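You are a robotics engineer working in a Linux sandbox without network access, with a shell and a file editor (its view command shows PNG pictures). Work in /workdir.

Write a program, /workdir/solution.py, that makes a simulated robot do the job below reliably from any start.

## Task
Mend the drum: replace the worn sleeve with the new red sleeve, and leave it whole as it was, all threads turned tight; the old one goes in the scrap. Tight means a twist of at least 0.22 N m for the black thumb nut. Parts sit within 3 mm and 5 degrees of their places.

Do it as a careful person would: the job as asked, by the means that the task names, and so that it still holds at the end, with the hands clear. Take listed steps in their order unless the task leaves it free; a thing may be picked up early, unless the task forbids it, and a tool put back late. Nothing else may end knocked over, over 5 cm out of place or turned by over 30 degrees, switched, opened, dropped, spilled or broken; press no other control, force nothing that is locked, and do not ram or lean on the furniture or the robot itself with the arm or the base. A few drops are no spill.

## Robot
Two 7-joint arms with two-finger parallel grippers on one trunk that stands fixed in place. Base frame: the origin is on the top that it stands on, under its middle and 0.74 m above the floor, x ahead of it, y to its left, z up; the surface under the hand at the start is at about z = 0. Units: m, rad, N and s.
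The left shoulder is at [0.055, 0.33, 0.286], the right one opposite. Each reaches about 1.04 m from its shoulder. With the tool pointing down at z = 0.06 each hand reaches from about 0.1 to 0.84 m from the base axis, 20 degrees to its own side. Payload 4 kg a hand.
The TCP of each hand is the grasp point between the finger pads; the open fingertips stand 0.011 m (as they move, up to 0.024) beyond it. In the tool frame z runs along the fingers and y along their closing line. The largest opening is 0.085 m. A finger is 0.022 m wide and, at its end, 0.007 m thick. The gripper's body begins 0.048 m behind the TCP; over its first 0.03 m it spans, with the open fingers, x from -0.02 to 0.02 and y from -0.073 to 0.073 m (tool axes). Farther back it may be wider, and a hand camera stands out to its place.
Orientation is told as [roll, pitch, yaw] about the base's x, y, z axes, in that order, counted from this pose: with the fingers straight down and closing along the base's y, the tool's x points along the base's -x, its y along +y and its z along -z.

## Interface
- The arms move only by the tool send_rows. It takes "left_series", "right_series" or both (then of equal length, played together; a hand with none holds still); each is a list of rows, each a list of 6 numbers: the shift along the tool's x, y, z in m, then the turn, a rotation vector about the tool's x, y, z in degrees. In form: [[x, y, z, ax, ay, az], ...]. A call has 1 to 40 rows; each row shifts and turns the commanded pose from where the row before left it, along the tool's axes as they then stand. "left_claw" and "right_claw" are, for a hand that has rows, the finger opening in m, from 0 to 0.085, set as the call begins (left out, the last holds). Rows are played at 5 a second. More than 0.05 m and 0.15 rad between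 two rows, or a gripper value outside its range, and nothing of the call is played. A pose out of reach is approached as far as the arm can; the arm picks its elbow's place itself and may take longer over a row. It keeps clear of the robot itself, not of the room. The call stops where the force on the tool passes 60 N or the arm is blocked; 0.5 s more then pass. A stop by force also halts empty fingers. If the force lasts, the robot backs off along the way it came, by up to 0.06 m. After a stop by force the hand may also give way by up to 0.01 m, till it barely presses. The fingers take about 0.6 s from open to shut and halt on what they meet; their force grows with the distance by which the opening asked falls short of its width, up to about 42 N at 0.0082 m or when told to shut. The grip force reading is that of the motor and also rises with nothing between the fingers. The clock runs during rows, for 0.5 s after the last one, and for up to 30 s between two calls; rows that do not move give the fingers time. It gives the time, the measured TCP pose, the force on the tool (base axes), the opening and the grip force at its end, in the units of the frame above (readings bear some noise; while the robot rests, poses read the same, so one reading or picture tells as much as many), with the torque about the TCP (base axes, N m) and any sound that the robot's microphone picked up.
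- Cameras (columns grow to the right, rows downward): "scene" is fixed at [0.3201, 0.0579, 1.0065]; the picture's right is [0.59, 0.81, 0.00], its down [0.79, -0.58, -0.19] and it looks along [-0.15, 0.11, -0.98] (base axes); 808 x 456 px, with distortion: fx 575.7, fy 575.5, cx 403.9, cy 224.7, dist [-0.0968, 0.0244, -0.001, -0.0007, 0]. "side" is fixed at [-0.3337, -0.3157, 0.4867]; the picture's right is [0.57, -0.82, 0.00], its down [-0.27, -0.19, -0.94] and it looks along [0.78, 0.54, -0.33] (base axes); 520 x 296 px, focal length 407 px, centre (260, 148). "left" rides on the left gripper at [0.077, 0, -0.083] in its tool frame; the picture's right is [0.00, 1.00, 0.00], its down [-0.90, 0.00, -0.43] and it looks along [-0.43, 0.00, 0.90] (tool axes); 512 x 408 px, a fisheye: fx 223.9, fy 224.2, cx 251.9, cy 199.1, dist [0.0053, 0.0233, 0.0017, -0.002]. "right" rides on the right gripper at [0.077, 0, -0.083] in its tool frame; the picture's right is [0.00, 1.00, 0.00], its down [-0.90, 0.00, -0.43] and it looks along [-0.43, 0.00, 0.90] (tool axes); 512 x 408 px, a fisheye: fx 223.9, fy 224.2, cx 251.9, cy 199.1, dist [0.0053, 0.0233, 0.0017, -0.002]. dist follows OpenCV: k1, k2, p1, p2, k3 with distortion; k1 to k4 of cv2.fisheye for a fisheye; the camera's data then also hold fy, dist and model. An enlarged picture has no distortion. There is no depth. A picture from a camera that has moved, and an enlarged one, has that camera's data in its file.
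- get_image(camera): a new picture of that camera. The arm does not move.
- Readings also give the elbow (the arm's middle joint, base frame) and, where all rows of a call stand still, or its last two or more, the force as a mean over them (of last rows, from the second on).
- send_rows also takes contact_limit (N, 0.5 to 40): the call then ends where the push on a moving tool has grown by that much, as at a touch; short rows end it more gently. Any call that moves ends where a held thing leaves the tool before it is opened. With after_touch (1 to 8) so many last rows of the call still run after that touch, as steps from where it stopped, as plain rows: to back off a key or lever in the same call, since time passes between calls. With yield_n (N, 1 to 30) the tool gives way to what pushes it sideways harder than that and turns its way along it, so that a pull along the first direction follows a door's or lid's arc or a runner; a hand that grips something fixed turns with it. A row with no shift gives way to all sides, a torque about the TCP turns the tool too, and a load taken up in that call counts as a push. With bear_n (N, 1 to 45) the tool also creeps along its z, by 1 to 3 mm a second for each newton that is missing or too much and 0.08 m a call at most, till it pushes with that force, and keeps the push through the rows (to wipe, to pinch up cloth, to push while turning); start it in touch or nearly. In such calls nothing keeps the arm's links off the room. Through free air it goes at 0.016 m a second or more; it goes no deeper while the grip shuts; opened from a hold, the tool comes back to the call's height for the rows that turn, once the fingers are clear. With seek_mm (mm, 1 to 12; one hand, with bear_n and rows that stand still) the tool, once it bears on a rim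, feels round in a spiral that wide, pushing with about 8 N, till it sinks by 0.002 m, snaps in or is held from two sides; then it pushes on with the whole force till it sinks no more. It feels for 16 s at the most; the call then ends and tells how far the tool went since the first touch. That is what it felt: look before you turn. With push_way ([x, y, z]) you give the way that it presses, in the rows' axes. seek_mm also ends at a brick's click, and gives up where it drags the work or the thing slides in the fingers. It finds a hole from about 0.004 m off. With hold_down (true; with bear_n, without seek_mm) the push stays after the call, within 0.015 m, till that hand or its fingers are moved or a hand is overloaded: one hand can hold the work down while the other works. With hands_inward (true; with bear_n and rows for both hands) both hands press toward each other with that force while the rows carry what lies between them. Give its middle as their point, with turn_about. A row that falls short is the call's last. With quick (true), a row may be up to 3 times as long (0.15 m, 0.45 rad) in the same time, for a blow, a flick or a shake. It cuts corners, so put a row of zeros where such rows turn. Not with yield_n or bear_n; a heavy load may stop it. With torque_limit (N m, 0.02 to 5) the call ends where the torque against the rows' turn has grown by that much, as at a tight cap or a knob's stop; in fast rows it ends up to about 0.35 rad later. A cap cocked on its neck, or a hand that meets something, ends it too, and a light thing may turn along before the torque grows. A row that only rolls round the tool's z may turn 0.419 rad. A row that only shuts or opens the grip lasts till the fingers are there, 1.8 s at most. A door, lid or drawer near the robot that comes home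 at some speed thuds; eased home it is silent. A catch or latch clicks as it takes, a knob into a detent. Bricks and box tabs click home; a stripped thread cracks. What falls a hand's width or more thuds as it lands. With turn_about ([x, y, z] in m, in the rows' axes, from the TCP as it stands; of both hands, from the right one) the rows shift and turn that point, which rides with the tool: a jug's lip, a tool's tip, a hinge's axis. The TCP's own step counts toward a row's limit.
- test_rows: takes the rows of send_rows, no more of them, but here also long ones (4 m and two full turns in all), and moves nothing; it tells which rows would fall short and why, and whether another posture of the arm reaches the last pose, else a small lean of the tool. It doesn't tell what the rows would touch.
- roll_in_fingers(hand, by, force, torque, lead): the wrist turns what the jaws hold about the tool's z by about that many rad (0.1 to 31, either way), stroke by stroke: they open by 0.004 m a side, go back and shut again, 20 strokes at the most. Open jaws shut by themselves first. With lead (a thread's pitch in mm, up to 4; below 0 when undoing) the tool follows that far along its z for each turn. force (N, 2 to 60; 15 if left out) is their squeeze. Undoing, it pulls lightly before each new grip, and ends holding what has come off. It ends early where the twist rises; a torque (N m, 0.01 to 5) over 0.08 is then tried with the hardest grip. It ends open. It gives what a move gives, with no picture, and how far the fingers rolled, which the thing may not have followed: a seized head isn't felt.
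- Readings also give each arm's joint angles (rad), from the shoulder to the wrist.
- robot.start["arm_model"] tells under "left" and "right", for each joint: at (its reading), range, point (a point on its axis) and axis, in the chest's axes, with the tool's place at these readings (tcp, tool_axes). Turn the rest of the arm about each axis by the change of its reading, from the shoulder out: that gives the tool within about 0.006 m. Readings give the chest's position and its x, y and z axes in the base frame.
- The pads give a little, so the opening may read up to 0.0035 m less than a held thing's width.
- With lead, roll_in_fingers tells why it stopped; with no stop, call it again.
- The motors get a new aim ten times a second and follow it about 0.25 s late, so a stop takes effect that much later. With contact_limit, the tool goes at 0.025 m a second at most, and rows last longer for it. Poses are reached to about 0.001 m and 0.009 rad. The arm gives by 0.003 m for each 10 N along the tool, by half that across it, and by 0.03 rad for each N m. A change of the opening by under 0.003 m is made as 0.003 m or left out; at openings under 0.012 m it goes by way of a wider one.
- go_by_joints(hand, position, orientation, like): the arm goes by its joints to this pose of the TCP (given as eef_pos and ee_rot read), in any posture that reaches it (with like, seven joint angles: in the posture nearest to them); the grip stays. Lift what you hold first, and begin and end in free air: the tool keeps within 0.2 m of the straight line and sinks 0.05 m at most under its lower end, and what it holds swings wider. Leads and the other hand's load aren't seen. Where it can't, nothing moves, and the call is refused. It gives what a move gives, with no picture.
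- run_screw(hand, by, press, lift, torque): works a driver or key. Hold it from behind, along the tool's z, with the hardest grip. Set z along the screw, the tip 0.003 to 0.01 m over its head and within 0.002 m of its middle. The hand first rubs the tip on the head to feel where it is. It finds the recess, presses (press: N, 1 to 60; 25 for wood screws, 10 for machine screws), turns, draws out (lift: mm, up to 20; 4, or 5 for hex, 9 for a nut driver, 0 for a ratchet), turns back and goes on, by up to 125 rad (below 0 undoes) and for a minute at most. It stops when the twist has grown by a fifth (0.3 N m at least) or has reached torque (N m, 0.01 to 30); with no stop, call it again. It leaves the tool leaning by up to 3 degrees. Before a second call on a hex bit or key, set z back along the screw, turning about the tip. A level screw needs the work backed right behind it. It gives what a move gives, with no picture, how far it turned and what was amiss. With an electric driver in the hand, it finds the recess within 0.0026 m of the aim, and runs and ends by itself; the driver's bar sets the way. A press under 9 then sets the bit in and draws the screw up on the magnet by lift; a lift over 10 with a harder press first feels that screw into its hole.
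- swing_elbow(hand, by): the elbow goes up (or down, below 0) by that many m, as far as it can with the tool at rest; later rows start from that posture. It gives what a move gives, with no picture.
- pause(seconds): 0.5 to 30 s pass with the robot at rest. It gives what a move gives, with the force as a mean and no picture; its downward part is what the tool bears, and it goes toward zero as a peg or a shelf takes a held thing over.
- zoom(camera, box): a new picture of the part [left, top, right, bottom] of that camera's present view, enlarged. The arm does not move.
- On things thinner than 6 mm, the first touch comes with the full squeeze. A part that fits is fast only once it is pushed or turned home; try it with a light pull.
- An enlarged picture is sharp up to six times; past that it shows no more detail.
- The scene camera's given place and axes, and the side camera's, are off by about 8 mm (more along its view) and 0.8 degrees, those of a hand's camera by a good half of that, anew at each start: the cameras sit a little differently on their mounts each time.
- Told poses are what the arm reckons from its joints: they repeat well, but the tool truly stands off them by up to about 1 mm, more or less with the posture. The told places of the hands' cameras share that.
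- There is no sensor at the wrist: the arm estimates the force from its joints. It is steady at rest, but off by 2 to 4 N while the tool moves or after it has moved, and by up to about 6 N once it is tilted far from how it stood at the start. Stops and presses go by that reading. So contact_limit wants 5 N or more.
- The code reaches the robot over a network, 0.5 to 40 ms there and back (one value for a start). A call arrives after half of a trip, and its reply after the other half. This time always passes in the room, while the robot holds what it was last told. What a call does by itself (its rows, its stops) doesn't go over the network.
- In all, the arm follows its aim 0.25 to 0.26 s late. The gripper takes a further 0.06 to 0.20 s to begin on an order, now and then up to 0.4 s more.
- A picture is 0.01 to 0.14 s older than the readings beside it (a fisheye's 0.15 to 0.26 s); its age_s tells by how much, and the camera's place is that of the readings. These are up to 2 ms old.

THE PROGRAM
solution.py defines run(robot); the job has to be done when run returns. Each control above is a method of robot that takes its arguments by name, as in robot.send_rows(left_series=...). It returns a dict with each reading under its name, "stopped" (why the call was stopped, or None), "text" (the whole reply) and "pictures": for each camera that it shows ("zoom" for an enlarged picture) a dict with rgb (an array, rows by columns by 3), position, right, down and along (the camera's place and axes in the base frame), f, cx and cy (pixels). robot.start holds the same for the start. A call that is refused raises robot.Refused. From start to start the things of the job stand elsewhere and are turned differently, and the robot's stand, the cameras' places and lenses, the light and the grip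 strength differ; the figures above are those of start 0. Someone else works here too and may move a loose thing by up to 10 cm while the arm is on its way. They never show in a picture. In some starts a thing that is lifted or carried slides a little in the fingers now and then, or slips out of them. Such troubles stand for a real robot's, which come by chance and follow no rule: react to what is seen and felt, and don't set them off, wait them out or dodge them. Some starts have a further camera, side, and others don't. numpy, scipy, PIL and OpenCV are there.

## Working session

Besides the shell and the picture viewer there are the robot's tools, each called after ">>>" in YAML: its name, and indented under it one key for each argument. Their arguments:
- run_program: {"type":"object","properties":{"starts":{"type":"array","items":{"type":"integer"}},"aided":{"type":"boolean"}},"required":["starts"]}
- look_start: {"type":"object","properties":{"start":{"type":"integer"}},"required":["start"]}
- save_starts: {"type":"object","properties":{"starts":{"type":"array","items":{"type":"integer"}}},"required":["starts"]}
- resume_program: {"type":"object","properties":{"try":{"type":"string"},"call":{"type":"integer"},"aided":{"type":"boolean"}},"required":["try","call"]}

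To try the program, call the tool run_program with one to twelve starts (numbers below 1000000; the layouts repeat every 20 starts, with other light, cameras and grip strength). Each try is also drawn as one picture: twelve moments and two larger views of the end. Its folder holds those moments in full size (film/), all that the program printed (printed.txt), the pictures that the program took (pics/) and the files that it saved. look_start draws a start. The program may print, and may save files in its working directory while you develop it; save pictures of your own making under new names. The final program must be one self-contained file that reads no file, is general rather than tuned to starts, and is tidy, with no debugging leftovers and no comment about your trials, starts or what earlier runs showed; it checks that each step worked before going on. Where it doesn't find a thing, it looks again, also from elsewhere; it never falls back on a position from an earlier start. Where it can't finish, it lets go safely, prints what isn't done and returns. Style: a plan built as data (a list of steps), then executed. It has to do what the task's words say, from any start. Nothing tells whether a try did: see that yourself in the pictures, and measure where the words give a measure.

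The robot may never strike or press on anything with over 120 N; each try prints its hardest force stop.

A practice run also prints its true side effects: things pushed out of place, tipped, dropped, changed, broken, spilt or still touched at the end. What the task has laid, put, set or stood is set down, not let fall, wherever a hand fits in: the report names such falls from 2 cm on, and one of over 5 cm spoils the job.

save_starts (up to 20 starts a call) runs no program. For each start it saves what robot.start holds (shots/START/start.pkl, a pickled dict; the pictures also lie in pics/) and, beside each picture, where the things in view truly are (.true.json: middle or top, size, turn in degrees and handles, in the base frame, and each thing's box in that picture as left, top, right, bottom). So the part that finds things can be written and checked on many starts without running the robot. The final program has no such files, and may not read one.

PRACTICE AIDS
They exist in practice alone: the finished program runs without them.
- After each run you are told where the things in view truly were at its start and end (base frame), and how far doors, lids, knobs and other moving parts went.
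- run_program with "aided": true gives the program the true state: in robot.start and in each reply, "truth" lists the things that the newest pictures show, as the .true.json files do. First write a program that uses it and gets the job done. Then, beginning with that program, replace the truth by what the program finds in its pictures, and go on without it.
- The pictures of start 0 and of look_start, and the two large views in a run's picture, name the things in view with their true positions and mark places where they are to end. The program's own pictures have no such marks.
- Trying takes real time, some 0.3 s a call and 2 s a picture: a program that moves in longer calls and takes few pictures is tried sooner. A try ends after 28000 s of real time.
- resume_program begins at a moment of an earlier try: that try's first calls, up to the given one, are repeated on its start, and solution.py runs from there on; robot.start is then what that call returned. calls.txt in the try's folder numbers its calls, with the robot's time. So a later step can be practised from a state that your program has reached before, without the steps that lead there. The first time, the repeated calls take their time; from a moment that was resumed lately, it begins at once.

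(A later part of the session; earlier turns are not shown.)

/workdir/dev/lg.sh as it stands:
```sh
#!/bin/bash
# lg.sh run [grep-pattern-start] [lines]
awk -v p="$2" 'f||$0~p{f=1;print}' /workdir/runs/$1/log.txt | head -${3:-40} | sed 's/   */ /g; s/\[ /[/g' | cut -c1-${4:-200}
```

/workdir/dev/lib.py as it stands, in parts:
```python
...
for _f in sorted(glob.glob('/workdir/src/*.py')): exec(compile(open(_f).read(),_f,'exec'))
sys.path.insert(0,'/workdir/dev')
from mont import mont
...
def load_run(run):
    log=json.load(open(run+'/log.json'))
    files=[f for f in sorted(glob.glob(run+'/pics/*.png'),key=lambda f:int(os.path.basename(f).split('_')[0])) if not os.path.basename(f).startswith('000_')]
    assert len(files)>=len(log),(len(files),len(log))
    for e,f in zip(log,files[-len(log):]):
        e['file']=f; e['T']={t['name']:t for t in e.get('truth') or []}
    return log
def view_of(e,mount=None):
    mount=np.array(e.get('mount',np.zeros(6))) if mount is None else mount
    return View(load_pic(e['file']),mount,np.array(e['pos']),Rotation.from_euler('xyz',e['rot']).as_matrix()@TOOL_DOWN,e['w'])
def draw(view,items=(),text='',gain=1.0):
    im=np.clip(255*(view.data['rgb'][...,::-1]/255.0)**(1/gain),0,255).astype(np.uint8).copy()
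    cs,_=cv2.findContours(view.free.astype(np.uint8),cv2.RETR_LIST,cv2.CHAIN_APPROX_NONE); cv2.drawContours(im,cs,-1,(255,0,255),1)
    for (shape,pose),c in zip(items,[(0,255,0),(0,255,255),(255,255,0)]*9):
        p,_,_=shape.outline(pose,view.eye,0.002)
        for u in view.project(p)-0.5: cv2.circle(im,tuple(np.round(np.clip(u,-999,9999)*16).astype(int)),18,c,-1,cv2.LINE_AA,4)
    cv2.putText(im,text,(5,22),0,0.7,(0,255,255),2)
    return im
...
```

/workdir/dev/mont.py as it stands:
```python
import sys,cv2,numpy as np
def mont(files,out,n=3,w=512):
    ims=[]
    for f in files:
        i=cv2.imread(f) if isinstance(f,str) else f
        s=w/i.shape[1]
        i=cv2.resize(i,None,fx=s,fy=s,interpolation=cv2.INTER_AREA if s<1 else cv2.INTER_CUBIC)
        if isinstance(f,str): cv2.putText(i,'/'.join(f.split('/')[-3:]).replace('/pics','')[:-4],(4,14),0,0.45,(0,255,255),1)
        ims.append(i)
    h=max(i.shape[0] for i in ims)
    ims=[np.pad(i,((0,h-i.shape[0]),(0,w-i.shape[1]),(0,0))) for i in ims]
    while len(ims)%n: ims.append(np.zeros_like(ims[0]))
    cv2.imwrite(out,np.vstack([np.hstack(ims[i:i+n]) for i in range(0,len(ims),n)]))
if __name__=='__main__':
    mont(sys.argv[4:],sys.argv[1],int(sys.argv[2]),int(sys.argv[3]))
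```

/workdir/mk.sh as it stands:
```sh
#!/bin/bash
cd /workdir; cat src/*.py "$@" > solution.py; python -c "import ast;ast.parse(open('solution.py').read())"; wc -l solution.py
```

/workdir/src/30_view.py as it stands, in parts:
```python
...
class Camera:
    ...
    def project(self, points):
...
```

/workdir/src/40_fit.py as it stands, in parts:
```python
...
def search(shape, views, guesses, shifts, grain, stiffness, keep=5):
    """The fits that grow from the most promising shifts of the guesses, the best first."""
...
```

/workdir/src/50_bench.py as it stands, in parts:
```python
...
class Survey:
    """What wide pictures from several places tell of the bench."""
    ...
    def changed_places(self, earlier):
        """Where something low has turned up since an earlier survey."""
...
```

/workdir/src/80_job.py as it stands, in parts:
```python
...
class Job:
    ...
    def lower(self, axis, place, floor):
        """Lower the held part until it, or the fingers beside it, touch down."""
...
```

>>> run_program:
  starts: [15,16,18,19,31,33]
  aided: true

```text
start 15: the program ran to its end; ended at 1199 s after 646 calls; force stops 0; side effects: none; picture: runs/020_start15/film.png
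truly, at the start (base frame, m): red sleeve middle [0.092, -0.077, 0.038], turned 151.0 degrees; clamp washer middle [0.275, 0.11, 0.107], turned -90.0 degrees; black thumb nut middle [0.275, 0.11, 0.125], turned -90.0 degrees; worn sleeve middle [0.275, 0.11, 0.062], turned -90.0 degrees; scrap top [0.232, 0.307, 0.004], turned -107.0 degrees; leaflet middle [0.455, 0.178, 0.133], turned -88.0 degrees; wide green sleeve middle [0.315, -0.11, 0.038], turned 90.0 degrees; red cone ring middle [0.315, -0.27, 0.012], turned -90.0 degrees; domed knob middle [0.245, -0.27, 0.016], turned 90.0 degrees; scrap tray middle [0.232, 0.307, 0.015], turned -107.0 degrees; label barrel middle [0.315, -0.34, 0.015], turned -90.0 degrees
truly, at the end (base frame, m): red sleeve middle [0.275, 0.11, 0.062], turned 49.0 degrees; clamp washer middle [0.275, 0.11, 0.107], turned 82.0 degrees; black thumb nut middle [0.374, -0.101, 0.012], turned 132.0 degrees; worn sleeve middle [0.232, 0.305, 0.042], turned 90.0 degrees; scrap top [0.232, 0.307, 0.004], turned -107.0 degrees; wide green sleeve middle [0.315, -0.11, 0.038], turned 90.0 degrees; leaflet middle [0.455, 0.178, 0.133], turned -88.0 degrees; domed knob middle [0.245, -0.27, 0.016], turned 90.0 degrees; scrap tray middle [0.232, 0.307, 0.015], turned -107.0 degrees; red cone ring middle [0.315, -0.27, 0.012], turned -90.0 degrees
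set the nut aside: dropped for practice
slide the red sleeve on: dropped for practice
slide the red sleeve on: stopped in row 16 (right hand): the held thing left the tool; the commanded pose is now the measured one
put the washer back: dropped for practice
put the nut on its stud: dropped for practice
put the nut on its stud: the nut is no longer where it was
put the nut on its stud: the nut is no longer where it was
put the nut on its stud: the nut is no longer where it was
put the nut on its stud: the nut is no longer where it was
put the nut on its stud: the nut is no longer where it was
Not done: put the nut on its stud
t 1198.6 pics 220

start 16: the program ran to its end; ended at 772 s after 412 calls; force stops 0; side effects: none; picture: runs/020_start16/film.png
truly, at the start (base frame, m): red sleeve middle [0.281, -0.065, 0.038], turned 130.0 degrees; clamp washer middle [0.375, 0.11, 0.107], turned -90.0 degrees; black thumb nut middle [0.375, 0.11, 0.125], turned -90.0 degrees; worn sleeve middle [0.375, 0.11, 0.062], turned -90.0 degrees; scrap top [0.292, 0.254, 0.004], turned -74.0 degrees; wide green sleeve middle [0.415, -0.11, 0.038], turned 90.0 degrees; leaflet middle [0.63, 0.023, 0.133], turned -90.0 degrees; domed knob middle [0.345, -0.27, 0.016], turned 90.0 degrees; red cone ring middle [0.415, -0.27, 0.012], turned -90.0 degrees; scrap tray middle [0.292, 0.254, 0.015], turned -74.0 degrees
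truly, at the end (base frame, m): red sleeve middle [0.375, 0.111, 0.062], turned 26.0 degrees; clamp washer middle [0.375, 0.11, 0.107], turned -60.0 degrees; black thumb nut middle [0.375, 0.11, 0.133], turned -165.0 degrees; worn sleeve middle [0.29, 0.256, 0.025], turned -75.0 degrees; scrap top [0.291, 0.255, 0.004], turned -75.0 degrees; scrap tray middle [0.291, 0.255, 0.015], turned -75.0 degrees; wide green sleeve middle [0.415, -0.11, 0.038], turned 90.0 degrees; leaflet middle [0.63, 0.023, 0.133], turned -90.0 degrees; domed knob middle [0.345, -0.27, 0.016], turned 90.0 degrees; red cone ring middle [0.415, -0.27, 0.012], turned -90.0 degrees
put the worn sleeve in the scrap: dropped for practice
slide the red sleeve on: dropped for practice
put the nut on its stud: the nut is no longer where it was
The drum has its new sleeve, and the worn one is in the scrap.
t 771.8 pics 120

start 18: the program ran to its end; ended at 391 s after 303 calls; force stops 0; side effects: drum nut is still touched; picture: runs/020_start18/film.png
truly, at the start (base frame, m): red sleeve middle [0.232, 0.014, 0.038], turned 40.0 degrees; clamp washer middle [0.275, 0.11, 0.107], turned -90.0 degrees; black thumb nut middle [0.275, 0.11, 0.125], turned -90.0 degrees; worn sleeve middle [0.275, 0.11, 0.062], turned -90.0 degrees; scrap top [0.21, 0.259, 0.004], turned -94.0 degrees; leaflet middle [0.5, 0.032, 0.133], turned -89.0 degrees; wide green sleeve middle [0.315, -0.11, 0.038], turned 90.0 degrees; scrap tray middle [0.21, 0.259, 0.015], turned -94.0 degrees
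truly, at the end (base frame, m): red sleeve middle [0.232, 0.014, 0.038], turned 40.0 degrees; clamp washer middle [0.275, 0.11, 0.107], turned -90.0 degrees; black thumb nut middle [0.122, -0.065, 0.176], turned 111.0 degrees; worn sleeve middle [0.275, 0.11, 0.062], turned -90.0 degrees; scrap top [0.21, 0.259, 0.004], turned -94.0 degrees; wide green sleeve middle [0.315, -0.11, 0.038], turned 90.0 degrees; domed knob middle [0.245, -0.27, 0.016], turned 90.0 degrees; red cone ring middle [0.315, -0.27, 0.012], turned -90.0 degrees; brown foot ring middle [0.245, -0.34, 0.011], turned -90.0 degrees; label barrel middle [0.315, -0.34, 0.015], turned -90.0 degrees; scrap tray middle [0.21, 0.259, 0.015], turned -94.0 degrees; leaflet middle [0.5, 0.032, 0.133], turned -89.0 degrees
set the nut aside: dropped for practice
set the nut aside: there is no way to set the nut down
set the nut aside: there is no way to set the nut down
set the nut aside: there is no way to set the nut down
set the nut aside: there is no way to set the nut down
set the nut aside: there is no way to set the nut down
let go safely: there is no way to set the nut down
let go safely: there is no way to set the nut down
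let go safely: there is no way to set the nut down
let go safely: there is no way to set the nut down
let go safely: there is no way to set the nut down
let go safely: there is no way to set the nut down
Not done: set the nut aside; set the washer aside; put the worn sleeve in the scrap; slide the red sleeve on; put the washer back; put the nut on its stud
t 388.6 pics 39

start 19: the program ran to its end; ended at 762 s after 389 calls; force stops 0; side effects: none; picture: runs/020_start19/film.png
truly, at the start (base frame, m): red sleeve middle [0.404, 0.238, 0.038], turned -14.0 degrees; clamp washer middle [0.375, 0.11, 0.107], turned -90.0 degrees; black thumb nut middle [0.375, 0.11, 0.125], turned -90.0 degrees; worn sleeve middle [0.375, 0.11, 0.062], turned -90.0 degrees; scrap top [0.282, 0.299, 0.004], turned -79.0 degrees; scrap tray middle [0.282, 0.299, 0.015], turned -79.0 degrees; leaflet middle [0.576, 0.028, 0.133], turned -89.0 degrees; wide green sleeve middle [0.415, -0.11, 0.038], turned 90.0 degrees
truly, at the end (base frame, m): red sleeve middle [0.375, 0.11, 0.062], turned -28.0 degrees; clamp washer middle [0.375, 0.111, 0.107], turned -128.0 degrees; black thumb nut middle [0.375, 0.11, 0.133], turned -30.0 degrees; worn sleeve middle [0.283, 0.3, 0.042], turned -30.0 degrees; scrap top [0.282, 0.299, 0.004], turned -79.0 degrees; leaflet middle [0.576, 0.028, 0.133], turned -89.0 degrees; wide green sleeve middle [0.415, -0.11, 0.038], turned 90.0 degrees; scrap tray middle [0.282, 0.299, 0.015], turned -79.0 degrees; domed knob middle [0.345, -0.27, 0.016], turned 90.0 degrees; red cone ring middle [0.415, -0.27, 0.012], turned -90.0 degrees
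put the washer back: dropped for practice
put the nut on its stud: dropped for practice
The drum has its new sleeve, and the worn one is in the scrap.
t 761.6 pics 106

start 31: the program ran to its end; ended at 1027 s after 611 calls; force stops 0; side effects: none; picture: runs/020_start31/film.png
truly, at the start (base frame, m): red sleeve middle [0.222, -0.141, 0.038], turned 99.0 degrees; clamp washer middle [0.202, -0.046, 0.107], turned -135.0 degrees; black thumb nut middle [0.202, -0.046, 0.125], turned -135.0 degrees; worn sleeve middle [0.202, -0.046, 0.062], turned -135.0 degrees; scrap top [0.257, 0.12, 0.004], turned -103.0 degrees; leaflet middle [0.362, -0.216, 0.133], turned -134.0 degrees; scrap tray middle [0.257, 0.12, 0.015], turned -103.0 degrees
truly, at the end (base frame, m): red sleeve middle [0.202, -0.047, 0.062], turned -168.0 degrees; clamp washer middle [0.202, -0.047, 0.107], turned 6.0 degrees; black thumb nut middle [0.067, -0.005, 0.017], turned 30.0 degrees; worn sleeve middle [0.259, 0.121, 0.042], turned -130.0 degrees; scrap top [0.257, 0.12, 0.004], turned -103.0 degrees; scrap tray middle [0.257, 0.12, 0.015], turned -103.0 degrees; leaflet middle [0.362, -0.216, 0.133], turned -134.0 degrees; wide green sleeve middle [0.073, -0.234, 0.038], turned 45.0 degrees
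set the washer aside: dropped for practice
put the worn sleeve in the scrap: dropped for practice
slide the red sleeve on: dropped for practice
slide the red sleeve on: something is in the way of the fingers at the red sleeve
put the washer back: dropped for practice
put the washer back: stopped in row 9 (right hand): the held thing left the tool; the commanded pose is now the measured one
put the nut on its stud: dropped for practice
put the nut on its stud: the nut is no longer where it was
put the nut on its stud: the nut is no longer where it was
put the nut on its stud: the nut is no longer where it was
put the nut on its stud: there is no way to take the nut
put the nut on its stud: there is no way to take the nut
Not done: put the nut on its stud
t 1026.5 pics 191

start 33: the program ran to its end; ended at 458 s after 207 calls; force stops 0; side effects: none; picture: runs/020_start33/film.png
truly, at the start (base frame, m): red sleeve middle [0.054, -0.112, 0.038], turned -42.0 degrees; clamp washer middle [0.202, -0.046, 0.107], turned -135.0 degrees; black thumb nut middle [0.202, -0.046, 0.125], turned -135.0 degrees; worn sleeve middle [0.202, -0.046, 0.062], turned -135.0 degrees; scrap top [0.251, 0.153, 0.004], turned -160.0 degrees; leaflet middle [0.36, -0.134, 0.133], turned -143.0 degrees; scrap tray middle [0.251, 0.153, 0.015], turned -160.0 degrees; wide green sleeve middle [0.074, -0.23, 0.038], turned 45.0 degrees
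truly, at the end (base frame, m): rubber core middle [0.202, -0.046, 0.062], turned -135.0 degrees; red sleeve middle [0.054, -0.112, 0.038], turned -42.0 degrees; clamp washer middle [0.177, 0.022, 0.007], turned 36.0 degrees; black thumb nut middle [0.3, 0.036, 0.017], turned 15.0 degrees; worn sleeve middle [0.202, -0.046, 0.062], turned -135.0 degrees; scrap top [0.252, 0.153, 0.004], turned -160.0 degrees; leaflet middle [0.36, -0.134, 0.133], turned -143.0 degrees; scrap tray middle [0.252, 0.153, 0.015], turned -160.0 degrees; wide green sleeve middle [0.074, -0.23, 0.038], turned 45.0 degrees
set the nut aside: dropped for practice
set the washer aside: dropped for practice
set the washer aside: stopped in row 8 (right hand): the arm was blocked (upper arm on something outside); the commanded pose is now the measured one
set the washer aside: stopped in row 2 (right hand): the arm was blocked (upper arm on something outside); the commanded pose is now the measured one
set the washer aside: stopped in row 2 (right hand): the arm was blocked (upper arm on something outside); the commanded pose is now the measured one
set the washer aside: stopped in row 2 (right hand): the arm was blocked (upper arm on something outside); the commanded pose is now the measured one
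set the washer aside: stopped in row 2 (right hand): the arm was blocked (upper arm on something outside); the commanded pose is now the measured one
Not done: set the washer aside; put the worn sleeve in the scrap; slide the red sleeve on; put the washer back; put the nut on its stud
t 457.5 pics 47
```

```bash
cd /workdir; show(){ dev/lg.sh $1 "$2" 400 150 | grep -v " send " | head -$3; echo; }; show 020_start15 "== put the nut on" 22; show 020_start18 "DROP" 12; show 020_start33 "DROP washer" 8; dev/lg.sh 020_start33 "DROP washer" 400 170 | grep -B3 -m1 blocked;  show 020_start31 "DROP nut" 14
```

```text
 820.3 == put the nut on its stud
 821.8 grip nut cost 8.12 yaw -3.66 lean -38
 834.7 glance nut pic 129 q 0.89 world [255.2 -23.5 16.9] tilt 90.0 true [256. -23. 16.] 90
 842.0 gauge nut pic 130 q 0.84 hold [-2.9 0.5 15.2] tilt 51.4 world [254.8 -24.4 16.8] foot -0.0 true [255. -24. 16.] 90
 845.9 gauge nut pic 131 q 0.79 hold [-2.7 0.8 15.4] tilt 51.2 world [255.2 -24.6 182.2] foot 165.4 true [256. -24. 182.] 90
 847.8 ## DROP nut [249.5 -13.2 180.6]
 849.3 !! TROUBLE Slipped dropped for practice
 881.7 examine nut pic 140 q 0.13 NONE true [374. -101. 12.] 180 [90. -80. 0.]
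 891.8 examine nut pic 143 q 0.44 NONE true [374. -101. 12.] 180 [235. 305. 0.]
 901.9 examine nut pic 146 q 0.37 NONE true [374. -101. 12.] 180 [273.9 110. 0. ]
 911.6 examine nut pic 149 q 0.14 NONE true [374. -101. 12.] 180 [40. -115. 0.]
 921.7 examine nut pic 152 q 0.07 NONE true [374. -101. 12.] 180 [120. -120. 0.]
 931.1 examine nut pic 155 q 0.48 world [299.6 299.4 11.8] tilt 94.8 true [374. -101. 12.] 180 [270. 325. 0.]
 931.1 grip nut cost 7.28 yaw -0.29 lean 0
 941.6 glance nut pic 156 q 0.34 NONE true [374. -101. 12.] 180
 941.6 !! TROUBLE Trouble the nut is no longer where it was
 972.1 examine nut pic 165 q 0.07 NONE true [374. -101. 12.] 180 [90. -80. 0.]
 982.1 examine nut pic 168 q 0.45 world [222. 302.1 21. ] tilt 88.2 true [374. -101. 12.] 180 [235. 305. 0.]
 982.1 test_rows right hand would fall short: row 3, 4, 7, 8, 9, 10, 11, 12, 13 (row 3: the arm would meet the other arm; short by 0.007 m and 0.017 r
 982.1 test_rows right hand would fall short: row 7, 8, 9, 10 (row 7: the arm would meet the robot's body; short by 0.054 m and 0.0 rad; another postu
 982.1 grip nut cost 4.90 yaw -2.66 lean 0
 994.2 glance nut pic 169 q 0.41 NONE true [374. -101. 12.] 180

 335.6 ## DROP nut [145.5 105.2 167.1]
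 337.2 !! TROUBLE Slipped dropped for practice
 367.6 examine nut pic 36 q 0.72 world [121.9 -65.6 9.6] tilt 179.6 true [122. -66. 12.] 180 [125. -65. 0.]
 367.6 grip nut cost 1.90 yaw -0.52 lean 52
 377.8 glance nut pic 37 q 0.72 world [121.6 -65.3 9.8] tilt 179.6 true [122. -66. 12.] 180
 384.8 gauge nut pic 38 q 0.76 hold [-3.6 1.1 14.1] tilt -128.5 world [122.3 -64.3 11.5] foot -0.1 true [122. -65. 12.] 180
 388.6 gauge nut pic 39 q 0.58 hold [-3.5 1.2 14.4] tilt -128.8 world [122.1 -64.2 176.2] foot 164.5 true [122. -65. 177.] 180
 388.6 test_rows right hand would fall short: row 2, 3, 4, 5 (row 2: joint 1 at its end (1 is at the shoulder); short by 0.064 m and 0.559 rad; anothe
 388.6 test_rows right hand would fall short: row 2, 3, 4, 5, 6 (row 2: joint 1 at its end (1 is at the shoulder); short by 0.039 m and 0.332 rad; ano
 388.6 test_rows right hand would fall short: row 2, 3, 4, 5, 6 (row 2: joint 1 at its end (1 is at the shoulder); short by 0.019 m and 0.175 rad; ano
 388.6 test_rows right hand would fall short: row 2, 3, 4, 5, 6 (row 2: joint 1 at its end (1 is at the shoulder); short by 0.028 m and 0.244 rad; ano
 388.6 test_rows right hand would fall short: row 2, 3, 4, 5, 6, 7 (row 2: joint 1 at its end (1 is at the shoulder); short by 0.021 m and 0.227 rad; 

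 447.2 ## DROP washer [177.6 6.3 172.1]
 448.5 !! TROUBLE Slipped dropped for practice
 452.1 !! TROUBLE Trouble stopped in row 8 (right hand): the arm was blocked (upper arm on something outside); the commanded pose is now the measured 
 452.9 !! TROUBLE Trouble stopped in row 2 (right hand): the arm was blocked (upper arm on something outside); the commanded pose is now the measured 
 453.8 !! TROUBLE Trouble stopped in row 2 (right hand): the arm was blocked (upper arm on something outside); the commanded pose is now the measured 
 454.6 !! TROUBLE Trouble stopped in row 2 (right hand): the arm was blocked (upper arm on something outside); the commanded pose is now the measured 
 455.4 !! TROUBLE Trouble stopped in row 2 (right hand): the arm was blocked (upper arm on something outside); the commanded pose is now the measured 
 455.4 == let go safely

 448.5 #200 send 3 pos [177.2 6.5 189.1] F [-0.4 -1.1 -0.8] Tz -0.1 w 70.0 g 0 el 0.26 -0.21 0.64 _claw=0.07 heard: thud
 448.5 !! TROUBLE Slipped dropped for practice
 450.0 #201 send 5 pos [177.2 6.5 189. ] F [-0.4 -1. -0.8] Tz -0.1 w 66.8 g 0 el 0.26 -0.21 0.64 _claw=0.0669 
 452.1 #202 send 11 pos [250.7 -119.4 298.9] F [-0.9 -1.6 -1.3] Tz -0.16 w 66.8 g 0 el 0.26 -0.43 0.64 stopped in row 8 (right hand): the arm was blocked (upper arm on so
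 880.7 ## DROP nut [182.2 -17.5 176.8]
 882.2 !! TROUBLE Slipped dropped for practice
 909.0 examine nut pic 161 q 0.53 world [263.7 131.7 19.4] tilt 91.4 true [67. -5. 17.] 90 [270. 120. 0.]
 909.0 test_rows right hand would fall short: row 2, 3, 6, 7 (row 2: joint 6 at its end (1 is at the shoulder); short by 0.026 m and 0.14 rad; another
 909.0 grip nut cost 3.05 yaw -1.85 lean -12
 918.1 glance nut pic 162 q 0.36 NONE true [67. -5. 17.] 90
 918.1 !! TROUBLE Trouble the nut is no longer where it was
 945.8 examine nut pic 171 q 0.52 world [263.7 131.6 20.4] tilt 91.1 true [67. -5. 17.] 90 [270. 120. 0.]
 945.8 test_rows right hand would fall short: row 2, 3, 6, 7 (row 2: joint 6 at its end (1 is at the shoulder); short by 0.032 m and 0.157 rad; anothe
 945.8 grip nut cost 2.93 yaw -1.83 lean -12
 954.8 glance nut pic 172 q 0.35 NONE true [67. -5. 17.] 90
 954.8 !! TROUBLE Trouble the nut is no longer where it was
 982.6 examine nut pic 181 q 0.52 world [263.6 131.7 21.1] tilt 91.2 true [67. -5. 17.] 90 [270. 120. 0.]
 982.6 test_rows right hand would fall short: row 2, 3, 6, 7 (row 2: joint 6 at its end (1 is at the shoulder); short by 0.034 m and 0.157 rad; anothe
```

```bash
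cd /workdir; cat > dev/t_change.py <<'E'
import sys; sys.path.insert(0,'/workdir/dev')
from lib import *
run,a=sys.argv[1],int(sys.argv[2])
log=load_run('/workdir/runs/'+run)
ref=Survey([view_of(e) for e in log[13:19]]); s=Survey([view_of(e) for e in log[a:a+6]])
print([e['tag'] for e in log[a-1:a+7]])
pl=s.changed_places(ref); print(np.array(pl)[:,:2]*1e3)
ims=[]
for v in s.views:
    im=draw(v)
    for k,p in enumerate(pl): cv2.putText(im,str(k),tuple(v.project(p+0.012*Z).astype(int)),0,0.4,(0,255,0),1)
    ims.append(im)
mont(ims,'/workdir/pics/m.png',3,512)
E
python dev/t_change.py 020_start15 131
```

```text
['gauge', 'wide_view', 'wide_view', 'wide_view', 'wide_view', 'wide_view', 'wide_view', 'examine']
[[  90.  -80.]
 [ 235.  305.]
 [  40. -115.]
 [ 120. -120.]
 [ 270.  325.]
 [ 275.  110.]
 [  80. -125.]
 [ 375.  -95.]]
```

View /workdir/pics/m.png

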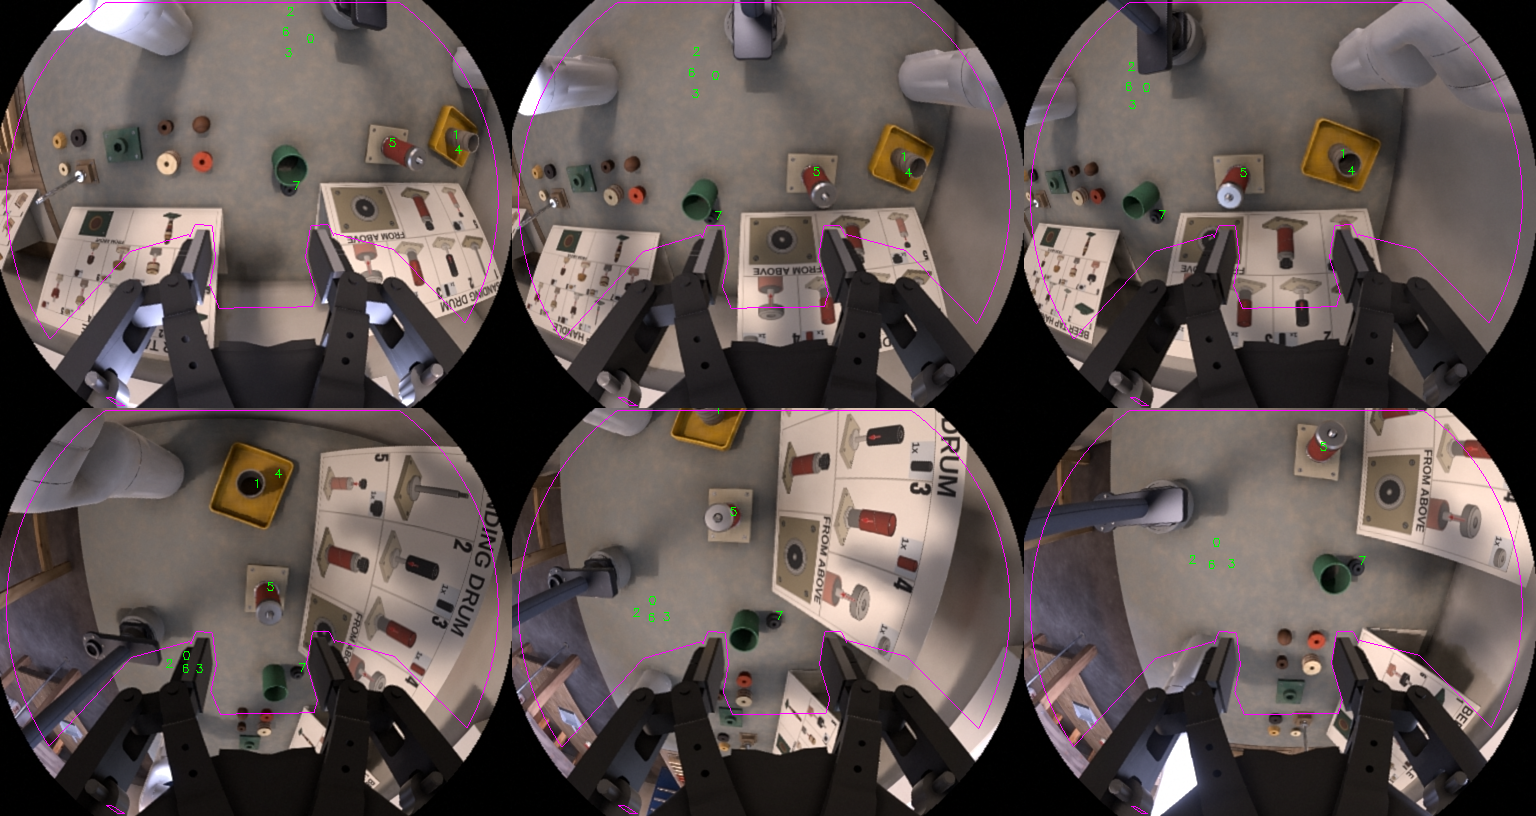

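```bash
cd /workdir; cat > dev/stat_ex.py <<'E'
import re,glob,sys,numpy as np,collections
D=collections.defaultdict(list)
for f in sorted(sum([glob.glob(f'/workdir/runs/{p}*/log.txt') for p in sys.argv[1:]],[])):
    for l in open(f):
        m=re.search(r' (examine|glance|gauge) (.*) pic (\d+) q (\S+) .*?world \[(.*?)\].*true \[(.*?)\] (\S+)',l)
        if m:
            w,t=[np.array(m[i].split(),float) for i in (5,6)]
            D[m[1],m[2],'ok' if np.linalg.norm(w-t)<5 else 'BAD'].append((float(m[4]),f.split('/')[-2],m[3]))
for k in sorted(D):
    v=sorted(D[k]); print(k,len(v),[x[0] for x in v[:5]],'...',v[-1][0], v[-3:] if k[2]=='BAD' else v[0][1:])
E
python dev/stat_ex.py 015 017 018 019 020
```

```text
('examine', 'nut', 'BAD') 8 [0.45, 0.46, 0.46, 0.47, 0.48] ... 0.53 [(0.52, '020_start31', '171'), (0.52, '020_start31', '181'), (0.53, '020_start31', '161')]
('examine', 'nut', 'ok') 9 [0.7, 0.72, 0.73, 0.74, 0.75] ... 0.79 ('020_start31', '191')
('examine', 'red sleeve', 'ok') 37 [0.77, 0.78, 0.78, 0.8, 0.81] ... 0.9 ('019_start8', '22')
('examine', 'washer', 'ok') 10 [0.52, 0.63, 0.63, 0.71, 0.73] ... 0.81 ('020_start19', '65')
('examine', 'worn sleeve', 'ok') 18 [0.53, 0.64, 0.79, 0.8, 0.81] ... 0.88 ('020_start16', '53')
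('gauge', 'nut', 'ok') 297 [0.47, 0.49, 0.5, 0.51, 0.58] ... 0.92 ('020_start19', '95')
('gauge', 'red sleeve', 'ok') 158 [0.45, 0.48, 0.5, 0.5, 0.51] ... 0.87 ('020_start15', '95')
('gauge', 'washer', 'ok') 269 [0.41, 0.41, 0.43, 0.45, 0.45] ... 0.88 ('017_start17', '37')
('gauge', 'worn sleeve', 'ok') 139 [0.46, 0.47, 0.48, 0.49, 0.49] ... 0.86 ('020_start15', '56')
('glance', 'nut', 'ok') 249 [0.72, 0.75, 0.75, 0.76, 0.76] ... 0.9 ('020_start18', '37')
('glance', 'red sleeve', 'ok') 65 [0.78, 0.79, 0.81, 0.82, 0.82] ... 0.91 ('020_start31', '106')
('glance', 'washer', 'ok') 111 [0.64, 0.67, 0.7, 0.7, 0.7] ... 0.83 ('020_start19', '66')
('glance', 'worn sleeve', 'ok') 54 [0.57, 0.7, 0.72, 0.73, 0.74] ... 0.9 ('020_start31', '73')
```

```bash
cd /workdir; dev/lg.sh 020_start33 "DROP nut" 400 170 | grep -E "grip |landing|send" | awk '/grip |landing/{print; next} {for(i=1;i<NF;i++) if($i=="el") {e=$(i+1)" "$(i+2)" "$(i+3); if(e!=p) printf "%s[%s] ",$2,e; p=e}}' | head -20; cat > dev/e9.py <<'E'


def run(robot):
    def show(r): print(r['right_elbow'],r['right_joint angles'],r['right_eef_pos'],r['time'],r['stopped'],[l for l in r['text'].split('\n') if 'elbow' in l.lower()][:3])
    show(robot.start)
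    for by in (0.1,0.1,0.1): show(robot.swing_elbow(hand='right',by=by))
E
./mk.sh dev/e9.py
```

```text
#140[0.03 -0.14 0.66] #142[0.04 -0.20 0.68] #143[0.05 -0.38 0.70] #145[0.07 -0.26 0.70] #147[0.09 -0.10 0.64] #149[0.08 -0.07 0.62] #151[0.11 -0.15 0.66] #153[0.07 -0.35 0.71] #155[0.06 -0.25 0.70] #157[0.07 -0.35 0.71] #159[0.09 -0.10 0.63]  375.5 grip nut cost 2.10 yaw -3.40 lean 52
#162[0.01 -0.06 0.60] #163[0.01 0.01 0.53] #165[0.01 0.02 0.52] #166[0.01 0.03 0.49] #170[0.03 -0.05 0.60] #173[0.27 -0.06 0.54]  409.3 landing cost 13.07 yaw -1.30 lean -39 [300. 35. 0.]
#176[0.28 -0.03 0.47] #178[0.29 -0.03 0.47] #179[0.29 -0.02 0.45] #183[0.28 -0.03 0.48] #185[0.27 -0.06 0.54]  428.0 grip washer cost 0.13 yaw -0.26 lean 0
#187[0.29 -0.31 0.64] #188[0.30 -0.30 0.63] #190[0.31 -0.29 0.63] #191[0.32 -0.27 0.62] #195[0.29 -0.31 0.64] #198[0.29 -0.25 0.63] #199[0.25 -0.21 0.64] #200[0.26 -0.21 0.64] #202[0.26 -0.43 0.64] #207[0.27 -0.29 0.65] 1412 solution.py
```

>>> resume_program:
  try: "020_start33"
  call: 201

```text
start 33: the program ran to its end; ended at 454 s after 3 calls; force stops 0; side effects: none; picture: runs/021_start33/film.png
truly, at the start (base frame, m): red sleeve middle [0.054, -0.112, 0.038], turned -42.0 degrees; clamp washer middle [0.202, -0.046, 0.107], turned -135.0 degrees; black thumb nut middle [0.202, -0.046, 0.125], turned -135.0 degrees; worn sleeve middle [0.202, -0.046, 0.062], turned -135.0 degrees; scrap top [0.251, 0.153, 0.004], turned -160.0 degrees; leaflet middle [0.36, -0.134, 0.133], turned -143.0 degrees; scrap tray middle [0.251, 0.153, 0.015], turned -160.0 degrees; wide green sleeve middle [0.074, -0.23, 0.038], turned 45.0 degrees
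truly, at the end (base frame, m): rubber core middle [0.202, -0.046, 0.062], turned -135.0 degrees; red sleeve middle [0.054, -0.112, 0.038], turned -42.0 degrees; clamp washer middle [0.177, 0.022, 0.007], turned 36.0 degrees; black thumb nut middle [0.3, 0.036, 0.017], turned 15.0 degrees; worn sleeve middle [0.202, -0.046, 0.062], turned -135.0 degrees; scrap top [0.252, 0.153, 0.004], turned -160.0 degrees; scrap tray middle [0.252, 0.153, 0.015], turned -160.0 degrees; leaflet middle [0.36, -0.134, 0.133], turned -143.0 degrees; wide green sleeve middle [0.074, -0.23, 0.038], turned 45.0 degrees; domed knob middle [-0.088, -0.293, 0.016], turned 45.0 degrees; red cone ring middle [-0.039, -0.343, 0.012], turned -135.0 degrees
[0.2559, -0.2121, 0.6391] [0.586, 0.588, -1.199, 1.925, 0.756, 1.232, 0.771] [0.1772, 0.0066, 0.1887] 450.0 None ['left_elbow: [0.0589, 0.337, 0.707]', 'right_elbow: [0.2559, -0.2121, 0.6391]']
[0.146, -0.2171, 0.682] [0.963, 0.351, -0.562, 1.937, 0.436, 1.023, 1.121] [0.1772, 0.0065, 0.1884] 452.0 None ['left_elbow: [0.0589, 0.337, 0.707]', 'right_elbow: [0.146, -0.2171, 0.682]']
[0.101, -0.2131, 0.688] [1.278, 0.3, -0.152, 1.948, 0.286, 0.97, 1.281] [0.1772, 0.0067, 0.1885] 453.5 None ['left_elbow: [0.0589, 0.337, 0.707]', 'right_elbow: [0.101, -0.2131, 0.688]']
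[0.101, -0.2131, 0.688] [1.276, 0.3, -0.154, 1.948, 0.286, 0.97, 1.281] [0.1773, 0.0065, 0.1884] 454.3 None ['left_elbow: [0.0589, 0.337, 0.707]', 'right_elbow: [0.101, -0.2131, 0.688]']
```

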